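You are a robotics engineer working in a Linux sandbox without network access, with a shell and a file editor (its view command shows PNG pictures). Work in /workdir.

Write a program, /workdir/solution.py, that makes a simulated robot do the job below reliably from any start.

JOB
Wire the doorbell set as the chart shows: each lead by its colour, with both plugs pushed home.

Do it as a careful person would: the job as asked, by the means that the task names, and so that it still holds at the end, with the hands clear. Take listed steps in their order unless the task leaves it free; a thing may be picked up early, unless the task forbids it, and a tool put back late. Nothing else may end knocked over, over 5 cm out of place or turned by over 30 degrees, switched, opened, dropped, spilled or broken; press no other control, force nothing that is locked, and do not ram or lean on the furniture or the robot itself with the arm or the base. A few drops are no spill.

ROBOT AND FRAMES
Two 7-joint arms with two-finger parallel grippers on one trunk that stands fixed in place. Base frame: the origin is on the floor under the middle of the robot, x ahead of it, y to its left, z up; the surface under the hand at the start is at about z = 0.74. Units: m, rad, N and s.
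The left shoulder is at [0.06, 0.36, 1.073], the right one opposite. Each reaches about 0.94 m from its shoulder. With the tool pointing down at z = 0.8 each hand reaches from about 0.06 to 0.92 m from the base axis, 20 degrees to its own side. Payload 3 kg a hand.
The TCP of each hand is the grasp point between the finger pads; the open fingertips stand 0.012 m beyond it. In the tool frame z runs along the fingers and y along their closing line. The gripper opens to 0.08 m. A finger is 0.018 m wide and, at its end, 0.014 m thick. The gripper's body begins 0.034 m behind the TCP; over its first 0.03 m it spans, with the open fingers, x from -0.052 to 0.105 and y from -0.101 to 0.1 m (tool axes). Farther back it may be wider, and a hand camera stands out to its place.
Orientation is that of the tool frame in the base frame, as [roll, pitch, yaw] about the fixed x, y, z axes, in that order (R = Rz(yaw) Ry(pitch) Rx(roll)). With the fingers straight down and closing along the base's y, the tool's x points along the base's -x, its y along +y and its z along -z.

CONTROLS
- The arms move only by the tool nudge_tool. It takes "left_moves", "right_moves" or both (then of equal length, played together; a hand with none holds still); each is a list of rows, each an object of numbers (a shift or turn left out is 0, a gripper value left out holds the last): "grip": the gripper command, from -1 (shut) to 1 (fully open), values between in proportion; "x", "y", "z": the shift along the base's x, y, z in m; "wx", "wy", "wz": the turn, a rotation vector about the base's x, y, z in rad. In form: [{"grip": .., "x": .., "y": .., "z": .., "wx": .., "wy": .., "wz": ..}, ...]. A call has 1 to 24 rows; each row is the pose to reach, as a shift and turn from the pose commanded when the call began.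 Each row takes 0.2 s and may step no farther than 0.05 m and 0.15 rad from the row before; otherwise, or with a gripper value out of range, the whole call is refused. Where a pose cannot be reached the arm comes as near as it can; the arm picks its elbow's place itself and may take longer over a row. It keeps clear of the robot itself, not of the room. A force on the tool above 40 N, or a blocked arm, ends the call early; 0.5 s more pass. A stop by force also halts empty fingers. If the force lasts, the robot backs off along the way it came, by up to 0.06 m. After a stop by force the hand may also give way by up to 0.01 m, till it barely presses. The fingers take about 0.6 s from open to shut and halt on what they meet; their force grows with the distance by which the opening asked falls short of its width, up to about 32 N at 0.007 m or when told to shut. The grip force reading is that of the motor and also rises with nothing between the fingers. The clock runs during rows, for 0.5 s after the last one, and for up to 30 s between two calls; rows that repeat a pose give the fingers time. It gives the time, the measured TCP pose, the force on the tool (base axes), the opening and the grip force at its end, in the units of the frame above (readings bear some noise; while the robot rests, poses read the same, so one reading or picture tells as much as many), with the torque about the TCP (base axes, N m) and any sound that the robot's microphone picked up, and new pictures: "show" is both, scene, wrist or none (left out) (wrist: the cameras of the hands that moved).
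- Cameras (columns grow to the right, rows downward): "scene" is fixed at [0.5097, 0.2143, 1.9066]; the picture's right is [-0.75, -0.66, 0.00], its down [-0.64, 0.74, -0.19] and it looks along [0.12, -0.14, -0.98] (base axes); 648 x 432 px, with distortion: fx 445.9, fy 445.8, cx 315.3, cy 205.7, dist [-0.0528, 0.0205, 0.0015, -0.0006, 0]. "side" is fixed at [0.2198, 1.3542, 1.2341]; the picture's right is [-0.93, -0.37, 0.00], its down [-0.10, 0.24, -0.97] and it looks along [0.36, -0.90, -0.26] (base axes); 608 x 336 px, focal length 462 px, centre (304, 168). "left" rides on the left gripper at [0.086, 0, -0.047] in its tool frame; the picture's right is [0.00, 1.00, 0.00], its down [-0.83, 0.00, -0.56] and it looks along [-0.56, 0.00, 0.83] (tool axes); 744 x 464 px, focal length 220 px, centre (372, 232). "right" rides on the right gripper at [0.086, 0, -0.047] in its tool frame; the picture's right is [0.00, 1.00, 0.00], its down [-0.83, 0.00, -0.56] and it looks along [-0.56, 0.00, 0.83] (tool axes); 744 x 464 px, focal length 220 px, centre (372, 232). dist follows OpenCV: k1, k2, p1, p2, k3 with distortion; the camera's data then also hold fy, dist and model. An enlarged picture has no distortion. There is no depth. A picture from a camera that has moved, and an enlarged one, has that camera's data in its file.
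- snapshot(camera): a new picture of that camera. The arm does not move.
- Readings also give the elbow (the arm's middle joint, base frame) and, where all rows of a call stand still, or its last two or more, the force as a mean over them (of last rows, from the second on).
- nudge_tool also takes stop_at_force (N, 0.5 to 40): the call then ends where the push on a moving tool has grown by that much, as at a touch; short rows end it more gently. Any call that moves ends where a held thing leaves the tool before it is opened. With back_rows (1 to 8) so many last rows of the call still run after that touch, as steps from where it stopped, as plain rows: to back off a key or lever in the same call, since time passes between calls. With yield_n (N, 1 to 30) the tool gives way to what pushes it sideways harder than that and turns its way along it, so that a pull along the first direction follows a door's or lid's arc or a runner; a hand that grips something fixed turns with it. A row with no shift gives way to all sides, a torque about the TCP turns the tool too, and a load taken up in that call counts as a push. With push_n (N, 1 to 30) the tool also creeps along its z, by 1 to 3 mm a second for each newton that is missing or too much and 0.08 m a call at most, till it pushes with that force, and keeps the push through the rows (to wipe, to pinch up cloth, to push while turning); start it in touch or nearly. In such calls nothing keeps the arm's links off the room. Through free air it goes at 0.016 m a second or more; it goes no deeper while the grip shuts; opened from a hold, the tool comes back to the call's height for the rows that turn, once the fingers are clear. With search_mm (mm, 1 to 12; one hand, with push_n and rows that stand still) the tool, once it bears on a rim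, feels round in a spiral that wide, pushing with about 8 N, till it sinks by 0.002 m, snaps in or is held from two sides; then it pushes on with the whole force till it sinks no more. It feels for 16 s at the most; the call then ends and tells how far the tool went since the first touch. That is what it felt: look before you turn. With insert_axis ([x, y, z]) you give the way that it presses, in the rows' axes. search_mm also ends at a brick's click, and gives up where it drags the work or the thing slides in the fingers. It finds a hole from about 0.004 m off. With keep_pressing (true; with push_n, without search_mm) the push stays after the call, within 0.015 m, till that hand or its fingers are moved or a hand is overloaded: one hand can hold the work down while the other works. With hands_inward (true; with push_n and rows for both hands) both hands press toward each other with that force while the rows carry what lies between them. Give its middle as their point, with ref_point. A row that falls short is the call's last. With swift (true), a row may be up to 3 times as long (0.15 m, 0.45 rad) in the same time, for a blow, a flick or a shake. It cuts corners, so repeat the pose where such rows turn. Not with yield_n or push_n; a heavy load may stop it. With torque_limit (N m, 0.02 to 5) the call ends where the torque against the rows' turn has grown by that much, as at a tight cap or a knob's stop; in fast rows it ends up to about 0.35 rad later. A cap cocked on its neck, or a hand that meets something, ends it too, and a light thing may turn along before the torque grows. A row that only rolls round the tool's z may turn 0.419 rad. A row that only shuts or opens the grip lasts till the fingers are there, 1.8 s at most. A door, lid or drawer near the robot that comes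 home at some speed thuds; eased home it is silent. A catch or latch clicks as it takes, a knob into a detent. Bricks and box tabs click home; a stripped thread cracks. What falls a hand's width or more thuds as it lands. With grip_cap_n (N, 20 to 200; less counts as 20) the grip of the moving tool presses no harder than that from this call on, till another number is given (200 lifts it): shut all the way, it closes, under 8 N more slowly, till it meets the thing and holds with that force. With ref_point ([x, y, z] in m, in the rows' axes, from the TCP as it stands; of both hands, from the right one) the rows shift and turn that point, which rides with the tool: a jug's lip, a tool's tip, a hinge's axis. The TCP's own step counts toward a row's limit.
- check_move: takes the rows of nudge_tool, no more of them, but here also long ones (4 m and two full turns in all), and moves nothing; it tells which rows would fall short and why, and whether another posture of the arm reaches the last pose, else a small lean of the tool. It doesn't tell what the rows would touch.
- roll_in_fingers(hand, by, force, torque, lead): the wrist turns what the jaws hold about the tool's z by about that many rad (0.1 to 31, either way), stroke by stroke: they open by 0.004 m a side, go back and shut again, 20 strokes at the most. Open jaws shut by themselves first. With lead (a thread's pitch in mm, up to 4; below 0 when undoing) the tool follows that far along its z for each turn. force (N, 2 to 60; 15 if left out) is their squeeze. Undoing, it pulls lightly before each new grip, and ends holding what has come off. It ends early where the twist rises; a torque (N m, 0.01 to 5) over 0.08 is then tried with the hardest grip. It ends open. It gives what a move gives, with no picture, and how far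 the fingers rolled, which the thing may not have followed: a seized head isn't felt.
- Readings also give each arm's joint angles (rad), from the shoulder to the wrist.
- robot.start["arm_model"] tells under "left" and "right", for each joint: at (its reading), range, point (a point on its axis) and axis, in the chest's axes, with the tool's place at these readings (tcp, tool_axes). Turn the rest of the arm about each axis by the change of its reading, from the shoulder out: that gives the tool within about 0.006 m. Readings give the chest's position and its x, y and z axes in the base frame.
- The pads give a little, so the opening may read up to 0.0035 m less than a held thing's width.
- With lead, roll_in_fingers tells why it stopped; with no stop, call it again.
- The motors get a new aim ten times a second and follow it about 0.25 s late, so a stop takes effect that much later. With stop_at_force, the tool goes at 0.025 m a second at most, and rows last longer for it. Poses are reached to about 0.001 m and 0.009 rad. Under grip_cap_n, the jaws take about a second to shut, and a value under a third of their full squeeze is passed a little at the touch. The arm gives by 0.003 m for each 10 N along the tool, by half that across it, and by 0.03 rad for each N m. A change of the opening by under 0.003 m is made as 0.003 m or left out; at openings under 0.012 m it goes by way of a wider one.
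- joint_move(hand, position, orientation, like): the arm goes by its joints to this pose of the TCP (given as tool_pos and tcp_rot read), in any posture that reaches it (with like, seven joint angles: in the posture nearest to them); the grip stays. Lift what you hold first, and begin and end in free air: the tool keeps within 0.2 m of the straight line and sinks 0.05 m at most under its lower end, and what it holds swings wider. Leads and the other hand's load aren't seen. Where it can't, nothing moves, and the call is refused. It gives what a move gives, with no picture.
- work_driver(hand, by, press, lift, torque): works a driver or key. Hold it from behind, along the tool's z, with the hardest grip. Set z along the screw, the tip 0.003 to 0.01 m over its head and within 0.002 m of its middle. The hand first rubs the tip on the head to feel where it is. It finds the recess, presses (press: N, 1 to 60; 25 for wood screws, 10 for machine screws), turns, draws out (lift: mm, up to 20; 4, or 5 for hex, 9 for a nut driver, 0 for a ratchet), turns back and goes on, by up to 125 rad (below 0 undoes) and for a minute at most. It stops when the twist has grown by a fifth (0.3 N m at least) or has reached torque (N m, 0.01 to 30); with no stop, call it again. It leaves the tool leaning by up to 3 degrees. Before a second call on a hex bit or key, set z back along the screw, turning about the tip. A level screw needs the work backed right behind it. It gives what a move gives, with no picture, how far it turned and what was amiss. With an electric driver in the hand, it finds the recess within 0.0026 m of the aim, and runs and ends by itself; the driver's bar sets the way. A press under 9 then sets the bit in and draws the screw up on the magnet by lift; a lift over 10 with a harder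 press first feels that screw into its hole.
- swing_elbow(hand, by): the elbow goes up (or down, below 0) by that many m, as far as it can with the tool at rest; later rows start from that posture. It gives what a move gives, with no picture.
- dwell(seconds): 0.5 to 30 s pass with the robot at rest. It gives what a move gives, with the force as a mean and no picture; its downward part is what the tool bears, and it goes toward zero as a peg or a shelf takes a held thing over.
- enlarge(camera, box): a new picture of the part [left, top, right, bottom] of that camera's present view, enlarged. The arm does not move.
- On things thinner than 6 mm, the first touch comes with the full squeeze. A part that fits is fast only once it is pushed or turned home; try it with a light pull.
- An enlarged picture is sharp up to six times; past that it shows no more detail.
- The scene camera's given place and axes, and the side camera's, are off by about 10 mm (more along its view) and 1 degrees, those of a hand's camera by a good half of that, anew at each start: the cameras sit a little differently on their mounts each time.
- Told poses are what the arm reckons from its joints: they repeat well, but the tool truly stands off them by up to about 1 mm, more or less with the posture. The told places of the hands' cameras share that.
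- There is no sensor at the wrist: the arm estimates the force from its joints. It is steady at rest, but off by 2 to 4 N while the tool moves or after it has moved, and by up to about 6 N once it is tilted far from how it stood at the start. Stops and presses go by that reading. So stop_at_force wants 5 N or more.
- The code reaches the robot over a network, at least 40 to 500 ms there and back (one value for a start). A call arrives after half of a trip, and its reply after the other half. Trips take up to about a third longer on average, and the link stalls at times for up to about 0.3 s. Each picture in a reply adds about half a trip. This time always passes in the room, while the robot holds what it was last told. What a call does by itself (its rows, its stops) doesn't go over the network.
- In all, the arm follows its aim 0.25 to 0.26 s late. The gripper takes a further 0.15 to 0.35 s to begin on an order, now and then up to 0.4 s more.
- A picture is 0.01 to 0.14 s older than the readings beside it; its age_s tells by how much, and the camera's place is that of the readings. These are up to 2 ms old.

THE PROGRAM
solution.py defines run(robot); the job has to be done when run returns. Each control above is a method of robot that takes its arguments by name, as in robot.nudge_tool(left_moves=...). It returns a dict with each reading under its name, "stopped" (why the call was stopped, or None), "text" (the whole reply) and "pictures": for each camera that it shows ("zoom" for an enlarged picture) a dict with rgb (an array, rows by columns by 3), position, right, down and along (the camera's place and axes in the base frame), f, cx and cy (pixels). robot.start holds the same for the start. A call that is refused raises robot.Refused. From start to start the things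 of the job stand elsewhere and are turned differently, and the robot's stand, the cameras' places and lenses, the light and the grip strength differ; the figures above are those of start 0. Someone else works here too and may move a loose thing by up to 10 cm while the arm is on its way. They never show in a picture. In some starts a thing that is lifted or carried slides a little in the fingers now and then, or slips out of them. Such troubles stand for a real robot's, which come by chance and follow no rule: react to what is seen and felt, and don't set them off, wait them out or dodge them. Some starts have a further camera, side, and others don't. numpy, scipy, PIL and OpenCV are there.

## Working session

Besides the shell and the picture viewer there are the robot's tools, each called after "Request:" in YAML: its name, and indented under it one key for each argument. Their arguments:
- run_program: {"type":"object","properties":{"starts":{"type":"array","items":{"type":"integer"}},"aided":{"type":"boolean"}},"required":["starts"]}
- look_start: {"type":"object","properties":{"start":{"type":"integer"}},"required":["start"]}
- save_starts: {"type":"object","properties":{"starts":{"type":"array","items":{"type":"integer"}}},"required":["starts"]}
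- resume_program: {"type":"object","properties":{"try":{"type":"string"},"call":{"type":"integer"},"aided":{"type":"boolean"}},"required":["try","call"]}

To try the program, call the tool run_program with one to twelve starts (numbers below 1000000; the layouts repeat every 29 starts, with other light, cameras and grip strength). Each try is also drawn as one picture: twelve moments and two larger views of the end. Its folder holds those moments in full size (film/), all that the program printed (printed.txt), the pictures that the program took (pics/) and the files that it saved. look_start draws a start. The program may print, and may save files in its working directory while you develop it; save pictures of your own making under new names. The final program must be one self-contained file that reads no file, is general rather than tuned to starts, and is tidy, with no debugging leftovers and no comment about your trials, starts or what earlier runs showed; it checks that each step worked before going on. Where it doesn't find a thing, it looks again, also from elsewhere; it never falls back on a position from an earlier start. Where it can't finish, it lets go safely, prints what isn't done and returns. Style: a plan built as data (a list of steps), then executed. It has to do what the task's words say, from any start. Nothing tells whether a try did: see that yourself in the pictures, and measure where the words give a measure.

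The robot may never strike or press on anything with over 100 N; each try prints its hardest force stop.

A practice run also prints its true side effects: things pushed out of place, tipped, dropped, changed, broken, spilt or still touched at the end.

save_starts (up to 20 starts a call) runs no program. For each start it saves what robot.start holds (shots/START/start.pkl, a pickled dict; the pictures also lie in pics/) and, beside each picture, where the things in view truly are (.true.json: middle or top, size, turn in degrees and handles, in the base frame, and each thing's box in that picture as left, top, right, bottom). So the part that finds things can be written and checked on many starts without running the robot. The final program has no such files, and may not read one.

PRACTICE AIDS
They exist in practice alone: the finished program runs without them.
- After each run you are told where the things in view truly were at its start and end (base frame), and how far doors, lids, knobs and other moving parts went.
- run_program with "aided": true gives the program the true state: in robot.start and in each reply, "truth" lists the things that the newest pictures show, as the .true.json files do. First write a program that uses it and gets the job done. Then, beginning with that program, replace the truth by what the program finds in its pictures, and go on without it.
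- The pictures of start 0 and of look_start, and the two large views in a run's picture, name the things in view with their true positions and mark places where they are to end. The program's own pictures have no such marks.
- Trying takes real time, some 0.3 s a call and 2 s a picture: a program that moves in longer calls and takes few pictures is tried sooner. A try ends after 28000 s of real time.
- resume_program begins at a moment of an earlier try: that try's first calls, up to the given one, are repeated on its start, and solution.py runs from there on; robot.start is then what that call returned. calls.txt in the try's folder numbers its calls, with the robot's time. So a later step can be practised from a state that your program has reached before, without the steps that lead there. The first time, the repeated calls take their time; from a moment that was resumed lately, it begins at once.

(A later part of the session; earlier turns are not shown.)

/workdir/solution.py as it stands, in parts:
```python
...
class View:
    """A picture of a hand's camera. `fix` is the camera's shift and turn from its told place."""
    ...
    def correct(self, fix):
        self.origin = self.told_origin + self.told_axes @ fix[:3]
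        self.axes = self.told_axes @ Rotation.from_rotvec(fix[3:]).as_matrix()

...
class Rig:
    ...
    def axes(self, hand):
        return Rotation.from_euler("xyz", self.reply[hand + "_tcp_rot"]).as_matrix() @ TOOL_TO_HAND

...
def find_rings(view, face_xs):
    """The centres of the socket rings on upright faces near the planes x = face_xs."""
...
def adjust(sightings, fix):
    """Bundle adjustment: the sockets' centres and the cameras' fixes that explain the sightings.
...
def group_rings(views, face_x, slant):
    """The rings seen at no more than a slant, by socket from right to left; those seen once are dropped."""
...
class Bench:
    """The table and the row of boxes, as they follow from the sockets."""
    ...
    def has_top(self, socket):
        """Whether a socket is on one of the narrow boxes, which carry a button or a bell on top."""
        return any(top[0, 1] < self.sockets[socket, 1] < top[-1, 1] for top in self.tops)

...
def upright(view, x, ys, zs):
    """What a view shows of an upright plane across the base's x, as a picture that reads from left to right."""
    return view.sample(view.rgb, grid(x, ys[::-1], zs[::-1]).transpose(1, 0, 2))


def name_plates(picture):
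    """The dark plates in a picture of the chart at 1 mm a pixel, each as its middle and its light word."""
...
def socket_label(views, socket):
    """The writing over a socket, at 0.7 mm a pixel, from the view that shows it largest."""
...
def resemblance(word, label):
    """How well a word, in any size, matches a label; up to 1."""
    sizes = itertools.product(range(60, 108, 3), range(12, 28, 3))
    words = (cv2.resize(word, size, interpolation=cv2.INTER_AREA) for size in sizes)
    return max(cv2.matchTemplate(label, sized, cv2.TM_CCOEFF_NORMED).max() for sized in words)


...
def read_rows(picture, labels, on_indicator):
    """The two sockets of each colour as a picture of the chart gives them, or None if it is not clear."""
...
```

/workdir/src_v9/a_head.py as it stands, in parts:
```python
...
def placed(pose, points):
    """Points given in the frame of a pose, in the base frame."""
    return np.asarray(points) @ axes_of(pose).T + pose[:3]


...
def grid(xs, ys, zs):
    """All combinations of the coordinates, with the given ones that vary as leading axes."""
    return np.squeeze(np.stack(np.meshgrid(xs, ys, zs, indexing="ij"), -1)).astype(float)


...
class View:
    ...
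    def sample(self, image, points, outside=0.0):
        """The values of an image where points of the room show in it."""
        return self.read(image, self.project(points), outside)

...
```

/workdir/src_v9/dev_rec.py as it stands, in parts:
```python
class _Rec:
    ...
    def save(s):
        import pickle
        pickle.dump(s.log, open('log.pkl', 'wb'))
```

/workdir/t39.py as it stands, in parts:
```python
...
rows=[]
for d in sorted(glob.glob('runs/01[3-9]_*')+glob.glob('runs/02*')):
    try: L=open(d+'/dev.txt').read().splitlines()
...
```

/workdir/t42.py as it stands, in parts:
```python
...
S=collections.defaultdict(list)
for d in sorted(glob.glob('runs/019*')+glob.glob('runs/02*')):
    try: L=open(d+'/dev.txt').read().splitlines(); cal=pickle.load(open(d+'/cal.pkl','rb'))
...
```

Request:
run_program:
  starts: [261,262,263,264,265,266,267,268,269,270,271,272]

```text
start 261: the program ran to its end; ended at 1030 s after 448 calls; force stops 0; side effects: none; picture: runs/020_start261/film.png
truly, at the start (base frame, m): green lead middle [0.745, -0.171, 0.767]; green plug middle [0.675, -0.05, 0.747], turned 40.0 degrees; green plug middle [0.717, -0.022, 0.747], turned 39.0 degrees; white lead middle [0.639, 0.138, 0.743]; white plug middle [0.568, -0.006, 0.747], turned 154.0 degrees; white plug middle [0.603, 0.003, 0.747], turned 137.0 degrees; blue lead middle [0.775, 0.352, 0.744]; blue plug middle [0.92, 0.557, 0.748], turned -37.0 degrees; blue plug middle [0.748, 0.102, 0.747], turned -173.0 degrees; red lead middle [0.587, -0.32, 0.743]; red plug middle [0.626, -0.172, 0.747], turned 149.0 degrees; red plug middle [0.672, -0.192, 0.747], turned 141.0 degrees
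truly, at the end (base frame, m): green lead middle [0.636, 0.171, 0.753]; green plug middle [0.763, 0.33, 0.77], turned 90.0 degrees; green plug middle [0.763, -0.002, 0.77], turned 89.0 degrees; white lead middle [0.631, 0.037, 0.751]; white plug middle [0.763, -0.114, 0.77], turned -96.0 degrees; white plug middle [0.763, 0.19, 0.77], turned -105.0 degrees; blue lead middle [0.634, -0.101, 0.75]; blue plug middle [0.763, -0.25, 0.77], turned 90.0 degrees; blue plug middle [0.763, 0.054, 0.77], turned -98.0 degrees; red lead middle [0.638, -0.225, 0.753]; red plug middle [0.763, -0.058, 0.77], turned -51.0 degrees; red plug middle [0.763, -0.39, 0.77], turned -67.0 degrees
All leads are wired as the chart shows.

start 262: the program ran to its end; ended at 870 s after 415 calls; force stops 0; side effects: none; picture: runs/020_start262/film.png
truly, at the start (base frame, m): green lead middle [0.61, -0.122, 0.743]; green plug middle [0.666, 0.021, 0.747], turned 142.0 degrees; green plug middle [0.709, -0.005, 0.747], turned -21.0 degrees; white lead middle [0.562, 0.325, 0.743]; white plug middle [0.521, 0.176, 0.747], turned 168.0 degrees; white plug middle [0.567, 0.174, 0.747], turned 173.0 degrees; blue lead middle [0.624, 0.349, 0.744]; blue plug middle [0.682, 0.207, 0.747], turned 34.0 degrees; blue plug middle [0.721, 0.231, 0.747], turned 36.0 degrees; red lead middle [0.607, -0.287, 0.743]; red plug middle [0.674, -0.149, 0.747], turned 138.0 degrees; red plug middle [0.715, -0.178, 0.747], turned 131.0 degrees
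truly, at the end (base frame, m): green lead middle [0.638, 0.214, 0.753]; green plug middle [0.763, 0.38, 0.77], turned -3.0 degrees; green plug middle [0.763, 0.048, 0.77], turned 82.0 degrees; white lead middle [0.631, 0.083, 0.752]; white plug middle [0.763, -0.064, 0.77], turned -92.0 degrees; white plug middle [0.763, 0.24, 0.77], turned -96.0 degrees; blue lead middle [0.632, -0.051, 0.752]; blue plug middle [0.763, 0.104, 0.77], turned 74.0 degrees; blue plug middle [0.763, -0.2, 0.77], turned -87.0 degrees; red lead middle [0.637, -0.175, 0.753]; red plug middle [0.763, -0.008, 0.77], turned -110.0 degrees; red plug middle [0.763, -0.34, 0.77], turned 28.0 degrees
All leads are wired as the chart shows.

start 263: the program ran to its end; ended at 727 s after 351 calls; force stops 0; side effects: none; picture: runs/020_start263/film.png
truly, at the start (base frame, m): green lead middle [0.479, -0.172, 0.743]; green plug middle [0.464, -0.02, 0.747], turned 170.0 degrees; green plug middle [0.513, -0.023, 0.747], turned 6.0 degrees; white lead middle [0.498, 0.262, 0.743]; white plug middle [0.481, 0.109, 0.747], turned 176.0 degrees; white plug middle [0.531, 0.112, 0.747], turned 22.0 degrees; blue lead middle [0.587, 0.304, 0.743]; blue plug middle [0.598, 0.151, 0.747], turned -176.0 degrees; blue plug middle [0.646, 0.162, 0.747], turned 30.0 degrees; red lead middle [0.65, -0.184, 0.743]; red plug middle [0.642, -0.03, 0.747], turned 166.0 degrees; red plug middle [0.692, -0.036, 0.747], turned 159.0 degrees
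truly, at the end (base frame, m): green lead middle [0.588, 0.215, 0.753]; green plug middle [0.713, 0.38, 0.77], turned 67.0 degrees; green plug middle [0.713, 0.048, 0.77], turned 90.0 degrees; white lead middle [0.581, 0.086, 0.751]; white plug middle [0.713, -0.064, 0.77], turned -89.0 degrees; white plug middle [0.713, 0.24, 0.77], turned -88.0 degrees; blue lead middle [0.582, -0.047, 0.75]; blue plug middle [0.713, -0.2, 0.77], turned 98.0 degrees; blue plug middle [0.713, 0.104, 0.77], turned -80.0 degrees; red lead middle [0.587, -0.175, 0.753]; red plug middle [0.713, -0.008, 0.77], turned -73.0 degrees; red plug middle [0.713, -0.34, 0.77], turned -88.0 degrees
All leads are wired as the chart shows.

start 264: the program ran to its end; ended at 898 s after 417 calls; force stops 0; side effects: none; picture: runs/020_start264/film.png
truly, at the start (base frame, m): green lead middle [0.401, -0.48, 0.739]; green plug middle [0.469, -0.343, 0.748], turned -35.0 degrees; green plug middle [0.509, -0.372, 0.748], turned -35.0 degrees; white lead middle [0.45, -0.004, 0.743]; white plug middle [0.511, -0.145, 0.747], turned -154.0 degrees; white plug middle [0.553, -0.118, 0.747], turned -154.0 degrees; blue lead middle [0.619, 0.185, 0.743]; blue plug middle [0.583, 0.035, 0.747], turned 167.0 degrees; blue plug middle [0.633, 0.032, 0.747], turned 12.0 degrees; red lead middle [0.607, -0.372, 0.743]; red plug middle [0.566, -0.224, 0.747], turned 179.0 degrees; red plug middle [0.616, -0.219, 0.747], turned 171.0 degrees
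truly, at the end (base frame, m): green lead middle [0.541, 0.071, 0.755]; green plug middle [0.663, -0.102, 0.77], turned -121.0 degrees; green plug middle [0.663, 0.23, 0.77], turned -95.0 degrees; white lead middle [0.532, -0.062, 0.751]; white plug middle [0.663, -0.214, 0.77], turned 102.0 degrees; white plug middle [0.663, 0.09, 0.77], turned -97.0 degrees; blue lead middle [0.532, -0.198, 0.751]; blue plug middle [0.663, -0.35, 0.769], turned -164.0 degrees; blue plug middle [0.663, -0.046, 0.77], turned 111.0 degrees; red lead middle [0.538, -0.326, 0.753]; red plug middle [0.663, -0.158, 0.77], turned 55.0 degrees; red plug middle [0.663, -0.49, 0.77], turned -7.0 degrees
All leads are wired as the chart shows.

start 265: the program ran to its end; ended at 902 s after 435 calls; force stops 0; side effects: none; picture: runs/020_start265/film.png
truly, at the start (base frame, m): green lead middle [0.531, -0.464, 0.744]; green plug middle [0.507, -0.311, 0.747], turned 51.0 degrees; green plug middle [0.573, -0.315, 0.747], turned 8.0 degrees; white lead middle [0.475, 0.129, 0.743]; white plug middle [0.441, -0.021, 0.747], turned 170.0 degrees; white plug middle [0.491, -0.024, 0.747], turned 16.0 degrees; blue lead middle [0.634, 0.033, 0.743]; blue plug middle [0.584, -0.105, 0.747], turned 152.0 degrees; blue plug middle [0.63, -0.124, 0.747], turned -14.0 degrees; red lead middle [0.569, -0.349, 0.743]; red plug middle [0.505, -0.215, 0.747], turned 16.0 degrees; red plug middle [0.552, -0.193, 0.747], turned -171.0 degrees; wiring chart middle [0.914, -0.009, 0.873], turned -90.0 degrees
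truly, at the end (base frame, m): green lead middle [0.538, 0.065, 0.752]; green plug middle [0.663, 0.23, 0.77], turned -82.0 degrees; green plug middle [0.663, -0.102, 0.77], turned -90.0 degrees; white lead middle [0.532, -0.064, 0.751]; white plug middle [0.663, -0.214, 0.77], turned 90.0 degrees; white plug middle [0.663, 0.09, 0.77], turned 80.0 degrees; blue lead middle [0.535, -0.208, 0.751]; blue plug middle [0.663, -0.35, 0.77], turned -111.0 degrees; blue plug middle [0.663, -0.046, 0.77], turned 86.0 degrees; red lead middle [0.538, -0.325, 0.752]; red plug middle [0.663, -0.158, 0.77], turned -2.0 degrees; red plug middle [0.663, -0.49, 0.77], turned 22.0 degrees
All leads are wired as the chart shows.

start 266: the program ran to its end; ended at 1003 s after 399 calls; force stops 0; side effects: none; picture: runs/020_start266/film.png
truly, at the start (base frame, m): green lead middle [0.677, -0.379, 0.744]; green plug middle [0.559, -0.28, 0.747], turned -146.0 degrees; green plug middle [0.598, -0.248, 0.747], turned -147.0 degrees; white lead middle [0.536, 0.014, 0.743]; white plug middle [0.596, -0.128, 0.747], turned -154.0 degrees; white plug middle [0.638, -0.101, 0.747], turned -154.0 degrees; blue lead middle [0.697, 0.138, 0.743]; blue plug middle [0.623, 0.004, 0.747], turned 151.0 degrees; blue plug middle [0.67, -0.013, 0.747], turned -3.0 degrees; red lead middle [0.649, -0.417, 0.744]; red plug middle [0.693, -0.27, 0.747], turned -28.0 degrees; red plug middle [0.738, -0.291, 0.748], turned -83.0 degrees
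truly, at the end (base frame, m): green lead middle [0.638, 0.065, 0.752]; green plug middle [0.763, 0.23, 0.77], turned -53.0 degrees; green plug middle [0.763, -0.102, 0.77], turned -84.0 degrees; white lead middle [0.623, -0.029, 0.751]; white plug middle [0.763, -0.158, 0.77], turned -137.0 degrees; white plug middle [0.763, 0.09, 0.77], turned -119.0 degrees; blue lead middle [0.634, -0.196, 0.75]; blue plug middle [0.763, -0.35, 0.77], turned -112.0 degrees; blue plug middle [0.763, -0.046, 0.77], turned -98.0 degrees; red lead middle [0.627, -0.354, 0.752]; red plug middle [0.763, -0.214, 0.77], turned -85.0 degrees; red plug middle [0.763, -0.49, 0.77], turned -81.0 degrees
All leads are wired as the chart shows.

start 267: the program ran to its end; ended at 861 s after 389 calls; force stops 0; side effects: none; picture: runs/020_start267/film.png
truly, at the start (base frame, m): green lead middle [0.587, -0.135, 0.743]; green plug middle [0.573, 0.018, 0.747], turned 169.0 degrees; green plug middle [0.622, 0.014, 0.747], turned 5.0 degrees; white lead middle [0.673, 0.348, 0.745]; white plug middle [0.559, 0.246, 0.747], turned 135.0 degrees; white plug middle [0.597, 0.215, 0.747], turned -27.0 degrees; blue lead middle [0.652, 0.286, 0.743]; blue plug middle [0.62, 0.134, 0.747], turned 168.0 degrees; blue plug middle [0.67, 0.135, 0.747], turned -1.0 degrees; red lead middle [0.656, -0.266, 0.743]; red plug middle [0.701, -0.119, 0.747], turned 147.0 degrees; red plug middle [0.746, -0.141, 0.747], turned 139.0 degrees
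truly, at the end (base frame, m): green lead middle [0.638, 0.213, 0.753]; green plug middle [0.763, 0.38, 0.77], turned 70.0 degrees; green plug middle [0.763, 0.048, 0.77], turned 76.0 degrees; white lead middle [0.631, 0.088, 0.751]; white plug middle [0.763, -0.064, 0.77], turned -93.0 degrees; white plug middle [0.763, 0.24, 0.77], turned -99.0 degrees; blue lead middle [0.633, -0.043, 0.753]; blue plug middle [0.763, 0.104, 0.77], turned 94.0 degrees; blue plug middle [0.763, -0.2, 0.77], turned 17.0 degrees; red lead middle [0.641, -0.175, 0.758]; red plug middle [0.763, -0.34, 0.77], turned -91.0 degrees; red plug middle [0.763, -0.008, 0.77], turned -25.0 degrees
All leads are wired as the chart shows.

start 268: the program ran to its end; ended at 891 s after 396 calls; force stops 0; side effects: none; picture: runs/020_start268/film.png
truly, at the start (base frame, m): green lead middle [0.602, -0.158, 0.743]; green plug middle [0.57, -0.008, 0.747], turned 176.0 degrees; green plug middle [0.62, -0.006, 0.747], turned 26.0 degrees; white lead middle [0.651, 0.1, 0.743]; white plug middle [0.659, -0.054, 0.747], turned 28.0 degrees; white plug middle [0.708, -0.041, 0.747], turned 25.0 degrees; blue lead middle [0.631, 0.183, 0.756]; blue plug middle [0.666, 0.039, 0.748], turned -148.0 degrees; blue plug middle [0.733, 0.062, 0.748], turned -137.0 degrees; red lead middle [0.725, -0.347, 0.743]; red plug middle [0.666, -0.205, 0.747], turned -174.0 degrees; red plug middle [0.715, -0.193, 0.747], turned 179.0 degrees
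truly, at the end (base frame, m): green lead middle [0.638, 0.165, 0.752]; green plug middle [0.763, 0.33, 0.77], turned -59.0 degrees; green plug middle [0.763, -0.002, 0.77], turned 75.0 degrees; white lead middle [0.634, 0.044, 0.752]; white plug middle [0.763, -0.114, 0.77], turned -90.0 degrees; white plug middle [0.763, 0.19, 0.77], turned -89.0 degrees; blue lead middle [0.632, -0.099, 0.75]; blue plug middle [0.763, -0.25, 0.77], turned 163.0 degrees; blue plug middle [0.763, 0.054, 0.77], turned 89.0 degrees; red lead middle [0.638, -0.225, 0.753]; red plug middle [0.763, -0.058, 0.77], turned 83.0 degrees; red plug middle [0.763, -0.39, 0.77], turned 90.0 degrees
All leads are wired as the chart shows.

start 269: the program ran to its end; ended at 909 s after 404 calls; force stops 0; side effects: none; picture: runs/020_start269/film.png
truly, at the start (base frame, m): green lead middle [0.561, -0.235, 0.743]; green plug middle [0.557, -0.116, 0.747], turned -153.0 degrees; green plug middle [0.599, -0.089, 0.747], turned 40.0 degrees; white lead middle [0.503, 0.114, 0.744]; white plug middle [0.458, -0.034, 0.747], turned -2.0 degrees; white plug middle [0.508, -0.037, 0.747], turned 2.0 degrees; blue lead middle [0.549, 0.165, 0.744]; blue plug middle [0.555, 0.011, 0.747], turned -177.0 degrees; blue plug middle [0.604, 0.021, 0.747], turned 26.0 degrees; red lead middle [0.601, -0.391, 0.743]; red plug middle [0.584, -0.238, 0.747], turned 171.0 degrees; red plug middle [0.634, -0.241, 0.747], turned 163.0 degrees
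truly, at the end (base frame, m): green lead middle [0.543, 0.127, 0.754]; green plug middle [0.663, 0.28, 0.77], turned 66.0 degrees; green plug middle [0.663, -0.052, 0.77], turned -3.0 degrees; white lead middle [0.531, -0.007, 0.753]; white plug middle [0.663, 0.14, 0.77], turned 94.0 degrees; white plug middle [0.663, -0.164, 0.77], turned 77.0 degrees; blue lead middle [0.533, -0.147, 0.751]; blue plug middle [0.663, -0.3, 0.77], turned 95.0 degrees; blue plug middle [0.663, 0.004, 0.77], turned 95.0 degrees; red lead middle [0.537, -0.274, 0.753]; red plug middle [0.663, -0.108, 0.77], turned 84.0 degrees; red plug middle [0.663, -0.44, 0.77], turned 79.0 degrees
All leads are wired as the chart shows.

start 270: the program ran to its end; ended at 806 s after 373 calls; force stops 0; side effects: none; picture: runs/020_start270/film.png
truly, at the start (base frame, m): green lead middle [0.646, -0.117, 0.743]; green plug middle [0.626, 0.025, 0.747], turned -172.0 degrees; green plug middle [0.675, 0.038, 0.747], turned 21.0 degrees; white lead middle [0.635, 0.365, 0.743]; white plug middle [0.614, 0.213, 0.747], turned 169.0 degrees; white plug middle [0.663, 0.215, 0.748], turned -129.0 degrees; blue lead middle [0.684, 0.265, 0.743]; blue plug middle [0.63, 0.122, 0.747], turned 144.0 degrees; blue plug middle [0.679, 0.112, 0.747], turned 31.0 degrees; red lead middle [0.715, -0.186, 0.743]; red plug middle [0.695, -0.04, 0.747], turned -178.0 degrees; red plug middle [0.745, -0.032, 0.747], turned -178.0 degrees
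truly, at the end (base frame, m): green lead middle [0.657, 0.226, 0.762]; green plug middle [0.763, 0.38, 0.77], turned -75.0 degrees; green plug middle [0.763, 0.048, 0.77], turned 90.0 degrees; white lead middle [0.631, 0.09, 0.752]; white plug middle [0.763, -0.064, 0.77], turned 91.0 degrees; white plug middle [0.763, 0.24, 0.77], turned 90.0 degrees; blue lead middle [0.634, -0.043, 0.754]; blue plug middle [0.763, 0.104, 0.77], turned 90.0 degrees; blue plug middle [0.763, -0.2, 0.77], turned 89.0 degrees; red lead middle [0.638, -0.166, 0.753]; red plug middle [0.763, -0.008, 0.77], turned 89.0 degrees; red plug middle [0.763, -0.34, 0.77], turned -33.0 degrees
All leads are wired as the chart shows.

start 271: the program ran to its end; ended at 879 s after 399 calls; force stops 0; side effects: none; picture: runs/020_start271/film.png
truly, at the start (base frame, m): green lead middle [0.625, -0.11, 0.743]; green plug middle [0.584, 0.038, 0.747], turned 178.0 degrees; green plug middle [0.634, 0.044, 0.747], turned 52.0 degrees; white lead middle [0.526, 0.396, 0.743]; white plug middle [0.511, 0.243, 0.747], turned 177.0 degrees; white plug middle [0.561, 0.247, 0.747], turned 169.0 degrees; blue lead middle [0.591, 0.262, 0.743]; blue plug middle [0.567, 0.106, 0.747], turned -165.0 degrees; blue plug middle [0.613, 0.126, 0.747], turned 37.0 degrees; red lead middle [0.634, -0.289, 0.744]; red plug middle [0.639, -0.135, 0.748], turned -143.0 degrees; red plug middle [0.687, -0.145, 0.747], turned 136.0 degrees
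truly, at the end (base frame, m): green lead middle [0.589, 0.224, 0.753]; green plug middle [0.713, 0.38, 0.77], turned -86.0 degrees; green plug middle [0.713, 0.048, 0.77], turned 89.0 degrees; white lead middle [0.582, 0.086, 0.751]; white plug middle [0.713, -0.064, 0.77], turned -110.0 degrees; white plug middle [0.713, 0.24, 0.77], turned -107.0 degrees; blue lead middle [0.587, -0.037, 0.751]; blue plug middle [0.713, -0.2, 0.77], turned 91.0 degrees; blue plug middle [0.713, 0.104, 0.77], turned -138.0 degrees; red lead middle [0.588, -0.175, 0.752]; red plug middle [0.713, -0.008, 0.77], turned 91.0 degrees; red plug middle [0.713, -0.34, 0.77], turned 83.0 degrees
All leads are wired as the chart shows.

start 272: the program ran to its end; ended at 851 s after 342 calls; force stops 0; side effects: none; picture: runs/020_start272/film.png
truly, at the start (base frame, m): green lead middle [0.598, -0.303, 0.743]; green plug middle [0.612, -0.15, 0.747], turned 159.0 degrees; green plug middle [0.66, -0.162, 0.747], turned -3.0 degrees; white lead middle [0.638, 0.159, 0.743]; white plug middle [0.538, 0.043, 0.747], turned 142.0 degrees; white plug middle [0.58, 0.017, 0.747], turned 120.0 degrees; blue lead middle [0.717, 0.137, 0.744]; blue plug middle [0.64, 0.008, 0.747], turned 148.0 degrees; blue plug middle [0.686, -0.014, 0.747], turned -18.0 degrees; red lead middle [0.629, -0.451, 0.743]; red plug middle [0.674, -0.304, 0.747], turned 147.0 degrees; red plug middle [0.718, -0.326, 0.747], turned 140.0 degrees
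truly, at the end (base frame, m): green lead middle [0.637, 0.069, 0.754]; green plug middle [0.763, 0.23, 0.77], turned 91.0 degrees; green plug middle [0.763, -0.102, 0.77], turned 85.0 degrees; white lead middle [0.631, -0.066, 0.751]; white plug middle [0.763, -0.214, 0.77], turned -90.0 degrees; white plug middle [0.763, 0.09, 0.77], turned 148.0 degrees; blue lead middle [0.631, -0.198, 0.75]; blue plug middle [0.763, -0.35, 0.77], turned 97.0 degrees; blue plug middle [0.763, -0.046, 0.77], turned -90.0 degrees; red lead middle [0.638, -0.324, 0.753]; red plug middle [0.763, -0.158, 0.77], turned -79.0 degrees; red plug middle [0.763, -0.49, 0.77], turned -19.0 degrees
All leads are wired as the chart shows.
```

View /workdir/runs/020_start266/film.png

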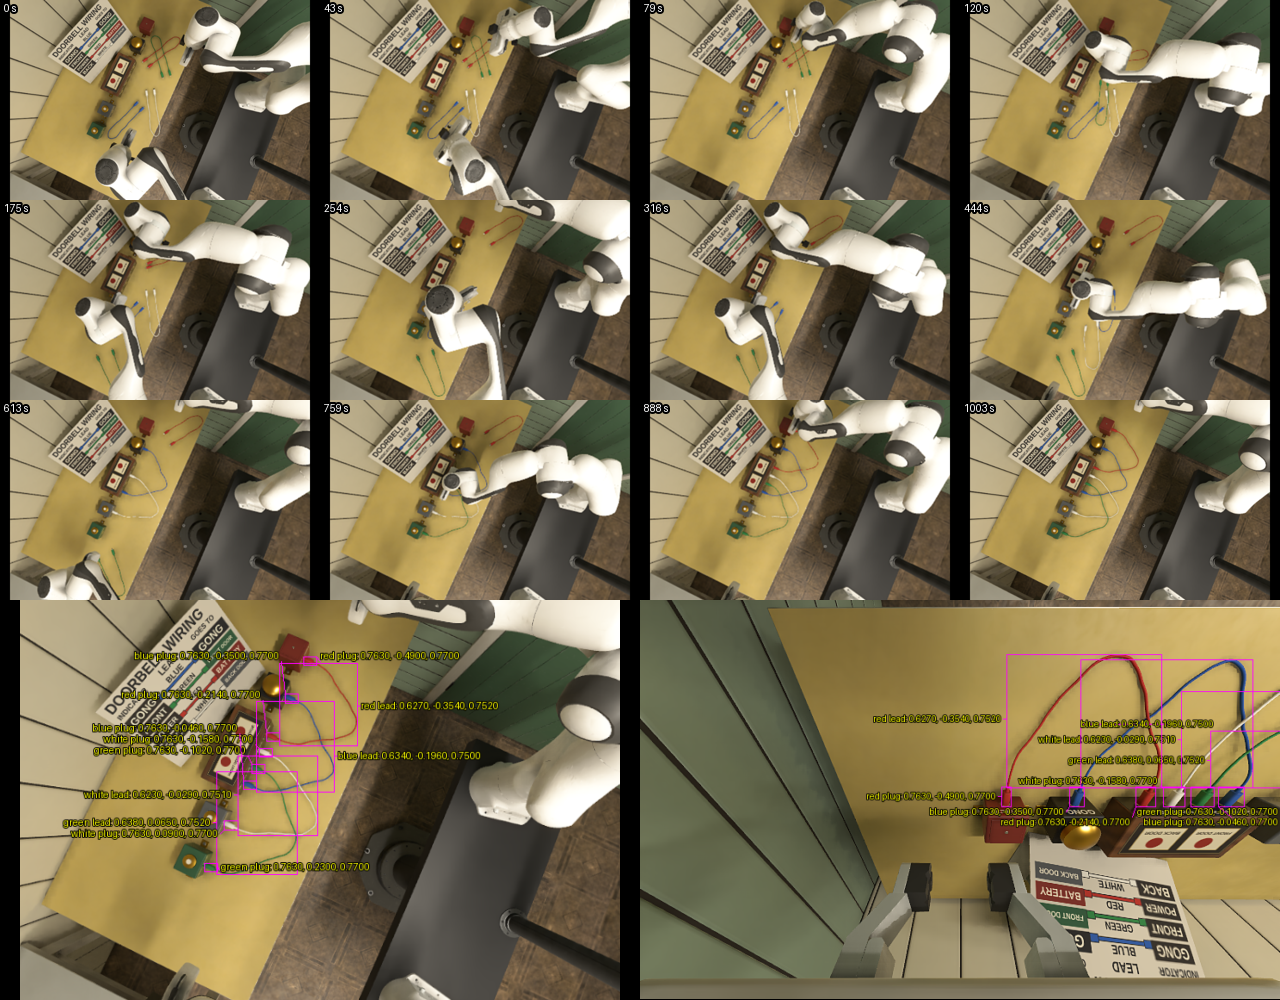

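```bash
cd /workdir && cat src/c_chart.py; sed -n '/def tints/,$p' src/d_bench.py; ls runs/020_start266/pics | grep png | head -24 | tr '\n' ' '
```

```text
# ---------------------------------------------------------------- reading the chart

def upright(view, x, ys, zs):
    """What a view shows of an upright plane across the base's x, as a picture that reads from left to right."""
    return view.sample(view.rgb, grid(x, ys[::-1], zs[::-1]).transpose(1, 0, 2))


def name_plates(picture):
    """The dark plates in a picture of the chart at 1 mm a pixel, each as its middle and its light word."""
    grey = picture.mean(2)
    dark = grey < 0.65 * ndimage.maximum_filter(cv2.GaussianBlur(grey, (0, 0), 2), 61)
    solid = ndimage.binary_fill_holes(ndimage.binary_opening(dark, np.ones((3, 3))))
    solid = np.uint8(ndimage.binary_opening(solid, np.ones((21, 5))))
    frame, plates = np.float32([(-4, -4), (132, -4), (132, 36), (-4, 36)]), []
    for contour in cv2.findContours(solid, cv2.RETR_EXTERNAL, cv2.CHAIN_APPROX_NONE)[0]:
        points = np.float32(contour[:, 0])
        corners = points[np.argmax(points @ [[-1, 1, 1, -1], [-2, -2, 2, 2]], axis=0)]
        width, height = np.linalg.norm(corners[[1, 3]] - corners[0], axis=1)
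        if 60 < width < 190 and 2.2 * height < width < 5.5 * height:
            plate = cv2.warpPerspective(grey, cv2.getPerspectiveTransform(corners, frame), (128, 32))
            left, top, across, down = cv2.boundingRect(np.uint8(plate >= np.percentile(plate, (20, 97)).mean()))
            plates.append((corners.mean(0), plate[max(top - 2, 0):top + down + 2, max(left - 2, 0):left + across + 2]))
    return plates


def socket_label(views, socket):
    """The writing over a socket, at 0.7 mm a pixel, from the view that shows it largest."""
    patch = socket + block(0, (-0.03, 0.03), (0.015, 0.035))[[0, 1, 3, 2]]

    def size(view):
        pixels = view.project(patch)
        return cv2.contourArea(np.float32(pixels)) * np.all(np.abs(pixels - view.centre) < view.centre)

    ys, zs = socket[1] + np.arange(-0.038, 0.038, 0.0007), socket[2] + np.arange(0.012, 0.037, 0.0007)
    return upright(max(views, key=size), socket[0], ys, zs).mean(2)


def resemblance(word, label):
    """How well a word, in any size, matches a label; up to 1."""
    sizes = itertools.product(range(60, 108, 3), range(12, 28, 3))
    words = (cv2.resize(word, size, interpolation=cv2.INTER_AREA) for size in sizes)
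    return max(cv2.matchTemplate(label, sized, cv2.TM_CCOEFF_NORMED).max() for sized in words)


def line_colour(picture, start, end):
    """The colour of the line that the chart draws between two plates."""
    columns, rows = np.int32(np.linspace(start, end, 40)[14:26, None] + block(0, np.arange(-4, 14), 0)[:, :2]).T
    logs = np.log(picture[rows, columns] + 3)
    logs = np.median(logs, axis=1) - np.percentile(logs, 70, axis=(0, 1))
    return COLOURS[np.argmax([*(logs - logs.mean(1, keepdims=True)).max(0), 0.2])]


def read_rows(picture, labels, on_indicator):
    """The two sockets of each colour as a picture of the chart gives them, or None if it is not clear."""
    plates = [(middle, np.array([resemblance(word, label) for label in labels]))
              for middle, word in name_plates(picture)]
    if len(plates) < SOCKET_COUNT:
        return None
    plates = sorted(sorted(plates, key=lambda plate: -plate[1].max())[:SOCKET_COUNT], key=lambda plate: plate[0][0])
    places, named = [], []
    for column, sockets in ((plates[:4], np.flatnonzero(on_indicator)), (plates[4:], np.flatnonzero(~on_indicator))):
        middles, match = map(np.array, zip(*sorted(column, key=lambda plate: plate[0][1])))
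        order = linear_sum_assignment(match[:, sockets], maximize=True)[1]
        dev('match', np.round([match[i, sockets[order[i]]] - np.delete(match[i, sockets], order[i]).max() for i in range(4)], 2), match[range(4), sockets[order]].round(2))
        if np.sum(match[:, sockets].argmax(1) == order) < 3:
            return None
        places.append(middles)
        named.append(sockets[order].tolist())
    wiring = {line_colour(picture, *ends): sockets for ends, sockets in zip(zip(*places), zip(*named))}
    return wiring if len(wiring) == len(COLOURS) else None


def read_chart(rig, bench, views):
    """Look at the chart until it can be read. Returns the two sockets of each colour."""
    labels = [socket_label(views, socket) for socket in bench.sockets]
    on_indicator = np.array([not bench.has_top(socket) for socket in range(SOCKET_COUNT)])
    middle = np.array([bench.face_x + 0.27, bench.middle_y, bench.table_z + 0.15])
    for x, y, z, zoom in ((-0.13, 0.19, 0.26, 2.0), (-0.08, 0.16, 0.23, 2.0), (-0.16, 0.24, 0.3, 1.5)):
        rig.look_from({hand: (bench.face_x + x, bench.middle_y + side * y, bench.table_z + z, -0.2 * side, 0.6)
                       for hand, side in SIDES.items()})
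        for hand in SIDES:
            picture = upright(rig.close_up(hand, middle, zoom), middle[0],
                              middle[1] + np.arange(-0.42, 0.42, 0.001), middle[2] + np.arange(-0.2, 0.15, 0.001))
            wiring = read_rows(picture, labels, on_indicator)
            if wiring:
                return wiring
    raise Failure("the chart could not be read")


    def tints(self, view):
        """Redness, blueness and lightness against the table; the masks of what is hidden, and of bare table."""
        scale = view.focal / 220
        hand = view.cover([placed(view.hand_pose, solid) for solid in hand_solids(view.gap)], int(3 * scale))
        hidden = hand | view.cover([*self.boxes, *self.tops, self.chart_zone], int(2 * scale))
        logs = np.log(cv2.GaussianBlur(view.rgb, (0, 0), 0.7) + 3)
        tints = np.stack([logs[..., 0] - logs[..., 1], logs[..., 2] - logs[..., 1], logs[..., 1]], -1)
        top = self.table_mask(view) & ~hidden
        usual = np.median(tints[top if top.any() else ...].reshape(-1, 3)[::7], axis=0)
        red, blue, light = np.moveaxis(tints - usual, -1, 0)
        bare = (np.abs(red) < 0.13) & (blue - 0.25 * light < 0.22) & ~hidden
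        return red, blue, light, ~top, bare

    def table_mask(self, view):
        """The mask of the pixels that look at the table's top, short of its bright edges."""
        rows, columns = np.indices(view.rgb.shape[:2]) + 0.5
        rays = np.stack([columns - view.centre[0], rows - view.centre[1], 0 * rows + view.focal], -1) @ view.axes.T
        spots = view.origin[:2] + rays[..., :2] * (self.table_z - view.origin[2]) / np.minimum(rays[..., 2:], -1e-6)
        return np.all((spots > self.table[0] + 0.008) & (spots < self.table[1] - 0.008), axis=-1)

    def paint(self, view):
        """Give the view its `shares`: for each colour, how far a pixel shows it; NaN where no table would show."""
        red, blue, light, hidden, bare = self.tints(view)
        bare, window = np.float32(bare & ~hidden), (int(0.23 * view.focal),) * 2

        def local(tint):
            return tint - cv2.blur(tint * bare, window) / (cv2.blur(bare, window) + 0.02)

        def over(value, width):
            return np.clip(value / width + 0.5, 0, 1)

        shares = {"red": over(red - 0.35, 0.2),
                  "green": over(-red - 0.30, 0.2) * over(0.38 - blue, 0.1),
                  "blue": (over(local(blue - 0.6 * light) - 0.68, 0.16) * over(blue - 0.38, 0.1)
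                           * over(-red - 0.08, 0.06))}
        near_blue = cv2.dilate(shares["blue"], np.ones((5, 5), np.uint8))
        shares["white"] = (over(local(blue - 0.25 * light) - 0.18, 0.1) * over(0.2 - np.abs(red + 0.1), 0.1)
                           * over(local(light) + 0.8, 0.2) * (1 - near_blue))
        view.shares = {name: np.where(hidden, np.nan, share).astype(np.float32) for name, share in shares.items()}
        return view


000_left.png 000_right.png 000_scene.png 000_side.png 001_left.png 001_right.png 002_left.png 002_right.png 004_left.png 004_right.png 005_left.png 005_right.png 007_left.png 007_right.png 008_left.png 008_right.png 010_left.png 010_right.png 011_zoom.png 012_zoom.png 014_left.png 014_right.png 016_zoom.png 017_zoom.png 
```

```bash
cd /workdir && cp solution.py final_v9.py && cat > t43.py <<'E'
"""replay calibration and chart reading from the pictures of a run"""
import sys,glob,json,numpy as np,cv2,importlib.util,os,pickle
from PIL import Image
def load(path='solution.py'):
    sp=importlib.util.spec_from_file_location('S',path); S=importlib.util.module_from_spec(sp); sp.loader.exec_module(S); return S
def pic(f):
    p=json.load(open(f[:-4]+'.json')); p['rgb']=np.array(Image.open(f).convert('RGB')); return p
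def chart_data(S,d):
    """views of the calibration, the sockets, and the chart zooms"""
    fs=sorted(glob.glob(d+'/pics/*.png'),key=lambda f:(int(os.path.basename(f).split('_')[0]),f))
    views=[];zooms=[]
    for f in fs:
        n,k=os.path.basename(f)[:-4].split('_')
        if int(n)==0: continue
        if int(n)>20: break
        if k=='zoom': zooms.append(f)
        elif not zooms:
            v=S.View(pic(f),np.zeros(6)); v.hand=k; v.f=f; views.append(v)
    views=views[:-2]
    rings=np.array([r for v in views[:2] for r in S.find_rings(v,np.arange(0.6,0.95,0.02))])
    face_x=np.median(rings[:,0]); fix={h:np.zeros(6) for h in S.SIDES}
    by_hand=[[v for v in views if v.hand==h] for h in S.SIDES]
    for batches,slant in ((by_hand,1.2),([views],2.0)):
        groups=[g for b in batches for g in S.group_rings(b,face_x,slant)]
        sockets,fix,err=S.adjust(groups,fix); face_x=np.median(sockets[:,0])
        for v in views: v.correct(fix[v.hand])
    bench=S.Bench(sockets); Z=[]
    middle=np.array([bench.face_x+0.27,bench.middle_y,bench.table_z+0.15])
    for f in zooms:
        p=pic(f); h='left' if p['position'][1]>bench.middle_y else 'right'
        v=S.View(p,fix[h])
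        if v.axes[0,2]<0.3 or p['f']>500: continue
        Z.append(v)
    return bench,views,Z,middle
if __name__=='__main__':
    S=load(); np.set_printoptions(precision=2,suppress=True,linewidth=200)
    bench,views,Z,middle=chart_data(S,sys.argv[1])
    labels=[S.socket_label(views,s) for s in bench.sockets]
    on=np.array([not bench.has_top(s) for s in range(8)])
    W=Image.new('RGB',(1500,1100))
    for i,l in enumerate(labels): W.paste(Image.fromarray(np.uint8(np.clip(l*255/l.max(),0,255))).resize((370,122),Image.BICUBIC),(i%4*375,i//4*125))
    for j,v in enumerate(Z[:4]):
        P=S.upright(v,middle[0],middle[1]+np.arange(-0.42,0.42,0.001),middle[2]+np.arange(-0.2,0.15,0.001))
        W.paste(Image.fromarray(np.uint8(P)).resize((740,308)),(j%2*750,260+j//2*420))
        pl=S.name_plates(P); print('zoom',j,len(pl),S.read_rows(P,labels,on))
        for i,(m,w) in enumerate(sorted(pl,key=lambda p:(p[0][0]>420,p[0][1]))):
            print('  ',m,w.shape,np.array([S.resemblance(w,l) for l in labels]))
            W.paste(Image.fromarray(np.uint8(w*255/w.max())),(j%2*750+i%5*140,572+j//2*420+i//5*40))
    W.save('view/a.png')
E
python3 t43.py runs/020_start266
```

```text
zoom 0 7 None
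   [382.75 107.5 ] (28, 116) [0.36 0.9  0.48 0.45 0.58 0.91 0.45 0.38]
   [384.5 146. ] (26, 116) [0.45 0.5  0.47 0.51 0.88 0.49 0.43 0.46]
   [386.  187.5] (24, 116) [0.46 0.44 0.43 0.8  0.47 0.5  0.47 0.45]
   [388.5  232.75] (29, 109) [0.63 0.41 0.89 0.47 0.49 0.39 0.39 0.4 ]
   [701.5 117. ] (29, 107) [0.33 0.8  0.51 0.4  0.56 0.82 0.41 0.33]
   [718.5 162.5] (18, 121) [0.43 0.39 0.4  0.53 0.49 0.43 0.58 0.85]
   [737.   211.75] (23, 121) [0.79 0.35 0.35 0.44 0.38 0.36 0.47 0.44]
zoom 1 9 None
   [407.  108.5] (28, 121) [0.35 0.66 0.37 0.4  0.42 0.66 0.38 0.36]
   [392.5  146.75] (26, 124) [0.39 0.37 0.36 0.43 0.69 0.35 0.38 0.38]
   [376.75 188.5 ] (24, 123) [0.41 0.36 0.33 0.65 0.46 0.42 0.43 0.44]
   [357.75 234.25] (28, 120) [0.56 0.42 0.76 0.42 0.45 0.39 0.4  0.37]
   [217.5 320. ] (10, 128) [0.47 0.4  0.42 0.65 0.65 0.49 0.62 0.56]
   [662.5  118.25] (28, 104) [0.34 0.91 0.44 0.4  0.52 0.9  0.39 0.36]
   [658.25 163.5 ] (16, 119) [0.39 0.34 0.34 0.45 0.41 0.35 0.52 0.86]
   [651.75 213.  ] (22, 118) [0.9  0.35 0.36 0.42 0.39 0.37 0.46 0.5 ]
   [646.75 267.75] (18, 119) [0.41 0.33 0.33 0.44 0.36 0.35 0.84 0.6 ]
zoom 2 6 None
   [385.  146.5] (26, 116) [0.44 0.52 0.48 0.52 0.89 0.5  0.42 0.46]
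   [386.25 187.  ] (24, 116) [0.47 0.45 0.44 0.83 0.47 0.49 0.47 0.45]
   [388.25 232.  ] (28, 109) [0.63 0.42 0.9  0.45 0.46 0.4  0.37 0.38]
   [704.75 114.75] (29, 108) [0.32 0.8  0.5  0.39 0.56 0.8  0.42 0.34]
   [723.   159.25] (19, 121) [0.45 0.42 0.39 0.54 0.51 0.45 0.56 0.81]
   [743.  208.5] (24, 120) [0.76 0.36 0.36 0.45 0.41 0.39 0.5  0.46]
zoom 3 7 None
   [392.25 147.  ] (26, 126) [0.38 0.36 0.34 0.42 0.68 0.35 0.37 0.35]
   [377.25 188.25] (25, 121) [0.4  0.36 0.32 0.63 0.46 0.42 0.43 0.42]
   [358.25 233.25] (28, 120) [0.57 0.43 0.78 0.42 0.46 0.4  0.4  0.37]
   [666.5 115.5] (28, 105) [0.34 0.9  0.46 0.41 0.55 0.93 0.4  0.35]
   [663.5  160.25] (16, 119) [0.4  0.33 0.34 0.43 0.39 0.33 0.5  0.81]
   [660.   209.75] (22, 117) [0.95 0.34 0.32 0.39 0.38 0.35 0.46 0.5 ]
   [657.25 265.25] (18, 119) [0.42 0.34 0.34 0.43 0.38 0.36 0.83 0.6 ]
```

View /workdir/view/a.png

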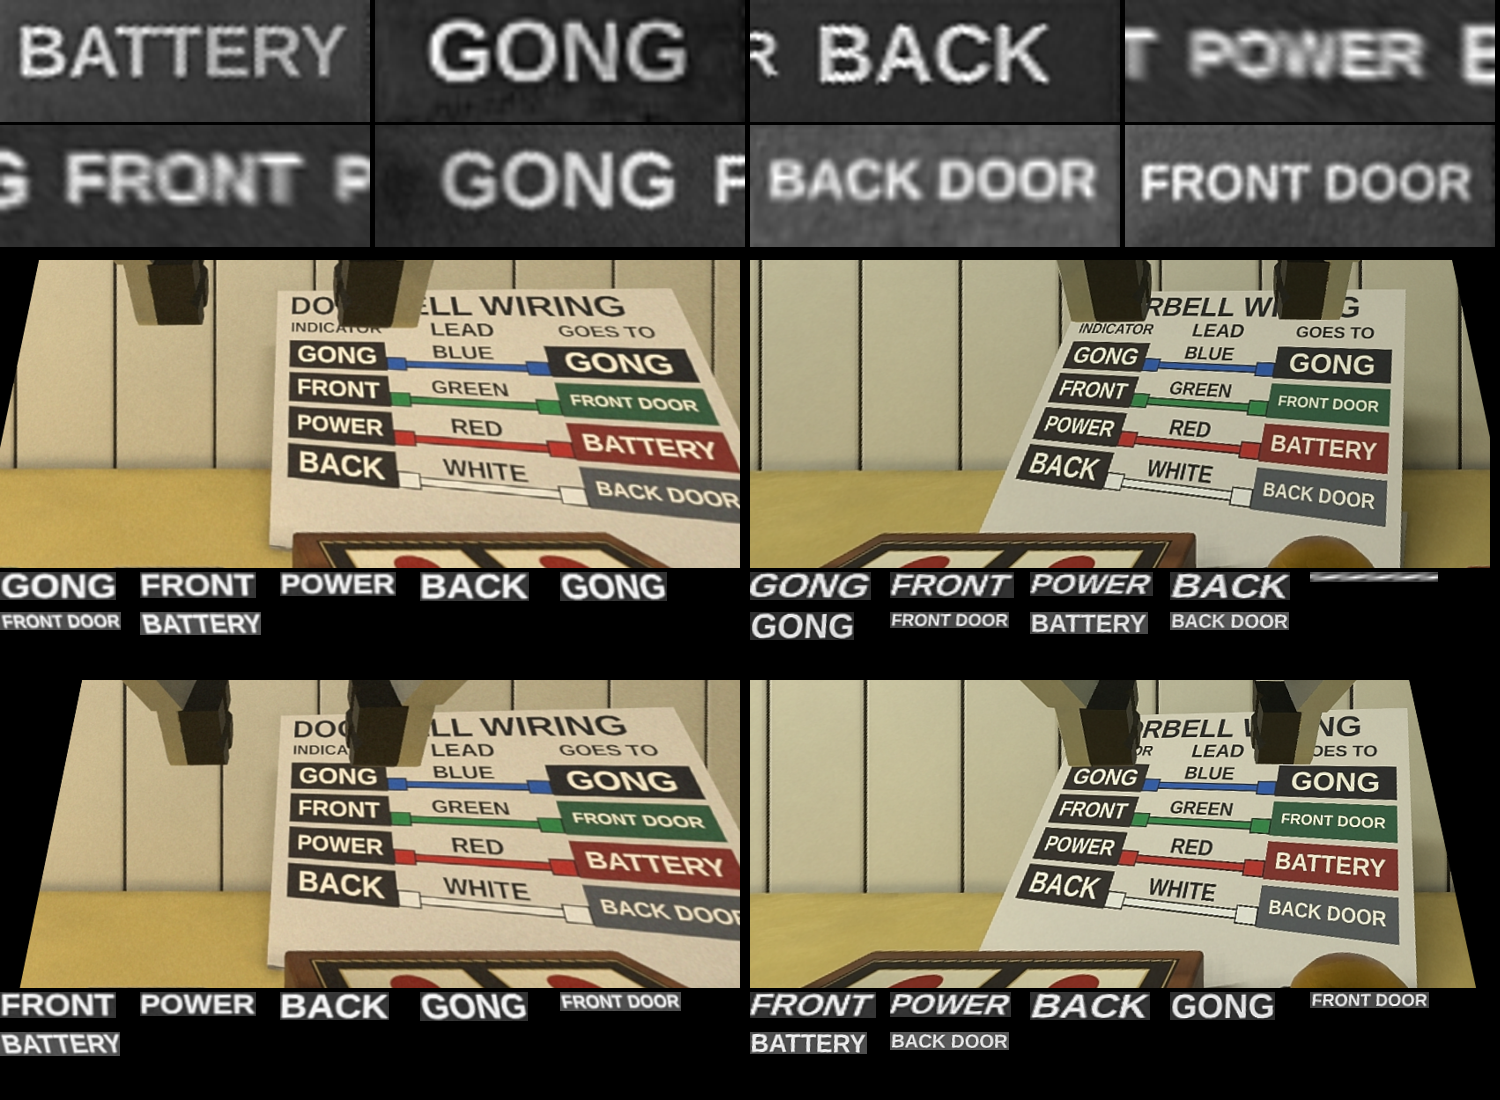

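```bash
cd /workdir && python3 - <<'E'
import glob,json
seen=set()
for f in sorted(glob.glob('shots/*/pics/*scene*.true.json')+glob.glob('shots/*/pics/*.true.json')):
    t=json.load(open(f)); t=t if isinstance(t,list) else t.get('things',t)
    for x in t:
        if 'chart' in json.dumps(x):
            k=f.split('/')[1]
            if k not in seen: seen.add(k); print(k,json.dumps(x)[:200])
E
cat > t44.py <<'E'
"""cache the chart data of all runs"""
import glob,pickle,sys,os,numpy as np
from multiprocessing import Pool
import t43
S=t43.load('final_v9.py')
def one(d):
    out='chart/'+os.path.basename(d)+'.pkl'
    if os.path.exists(out): return
    try:
        bench,views,Z,middle=t43.chart_data(S,d)
        assert len(bench.sockets)==8
    except Exception as e:
        print(d,'ERR',repr(e)[:80]); return
    pack=lambda v:dict(rgb=np.uint8(v.rgb),f=v.focal,cx=v.centre[0],cy=v.centre[1],position=v.origin,right=v.axes[:,0],down=v.axes[:,1],along=v.axes[:,2])
    pickle.dump((bench.sockets,[S.socket_label(views,s) for s in bench.sockets],[pack(v) for v in Z]),open(out,'wb'))
if __name__=='__main__':
    os.makedirs('chart',exist_ok=True)
    with Pool(os.cpu_count()) as p: p.map(one,sorted(glob.glob('runs/01[3-9]_*')+glob.glob('runs/02*')),1)
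E
nproc; time OMP_NUM_THREADS=1 python3 t44.py; ls chart | wc -l
```

```text
33 {"name": "wiring chart", "centre": [0.914, -0.009, 0.873], "size": [0.42, 0.193, 0.265], "yaw": -90.0, "tilt": 0, "foot_top_z": [0.74, 1.005], "box": [84, 241, 406, 464]}
4 {"name": "wiring chart", "centre": [0.914, -0.009, 0.873], "size": [0.42, 0.193, 0.265], "yaw": -90.0, "tilt": 0, "foot_top_z": [0.74, 1.005], "box": [157, 271, 405, 424]}
2
96
real	1m32.275s
user	2m48.729s
sys	0m10.554s
```

```bash
cd /workdir && cat > t45.py <<'E'
import pickle,numpy as np,t43,sys
from PIL import Image
S=t43.load('final_v9.py')
W=Image.new('RGB',(1500,1200))
for r,lean in enumerate((0.3,0.45,0.6)):
    for c,(d,k) in enumerate((('020_start266',0),('020_start266',1))):
        so,labels,Z=pickle.load(open(f'chart/{d}.pkl','rb')); b=S.Bench(so); v=S.View(Z[k],np.zeros(6))
        pose=np.array([b.face_x+0.235,b.middle_y,b.table_z+0.133,0,-lean])
        P=v.sample(v.rgb,S.placed(pose,S.grid(0,np.arange(0.45,-0.45,-0.001),np.arange(0.24,-0.24,-0.001))).transpose(1,0,2))
        W.paste(Image.fromarray(np.uint8(P)).resize((745,397)),(c*750,r*400))
W.save('view/a.png')
E
python3 t45.py
```

```text
(no output)
```

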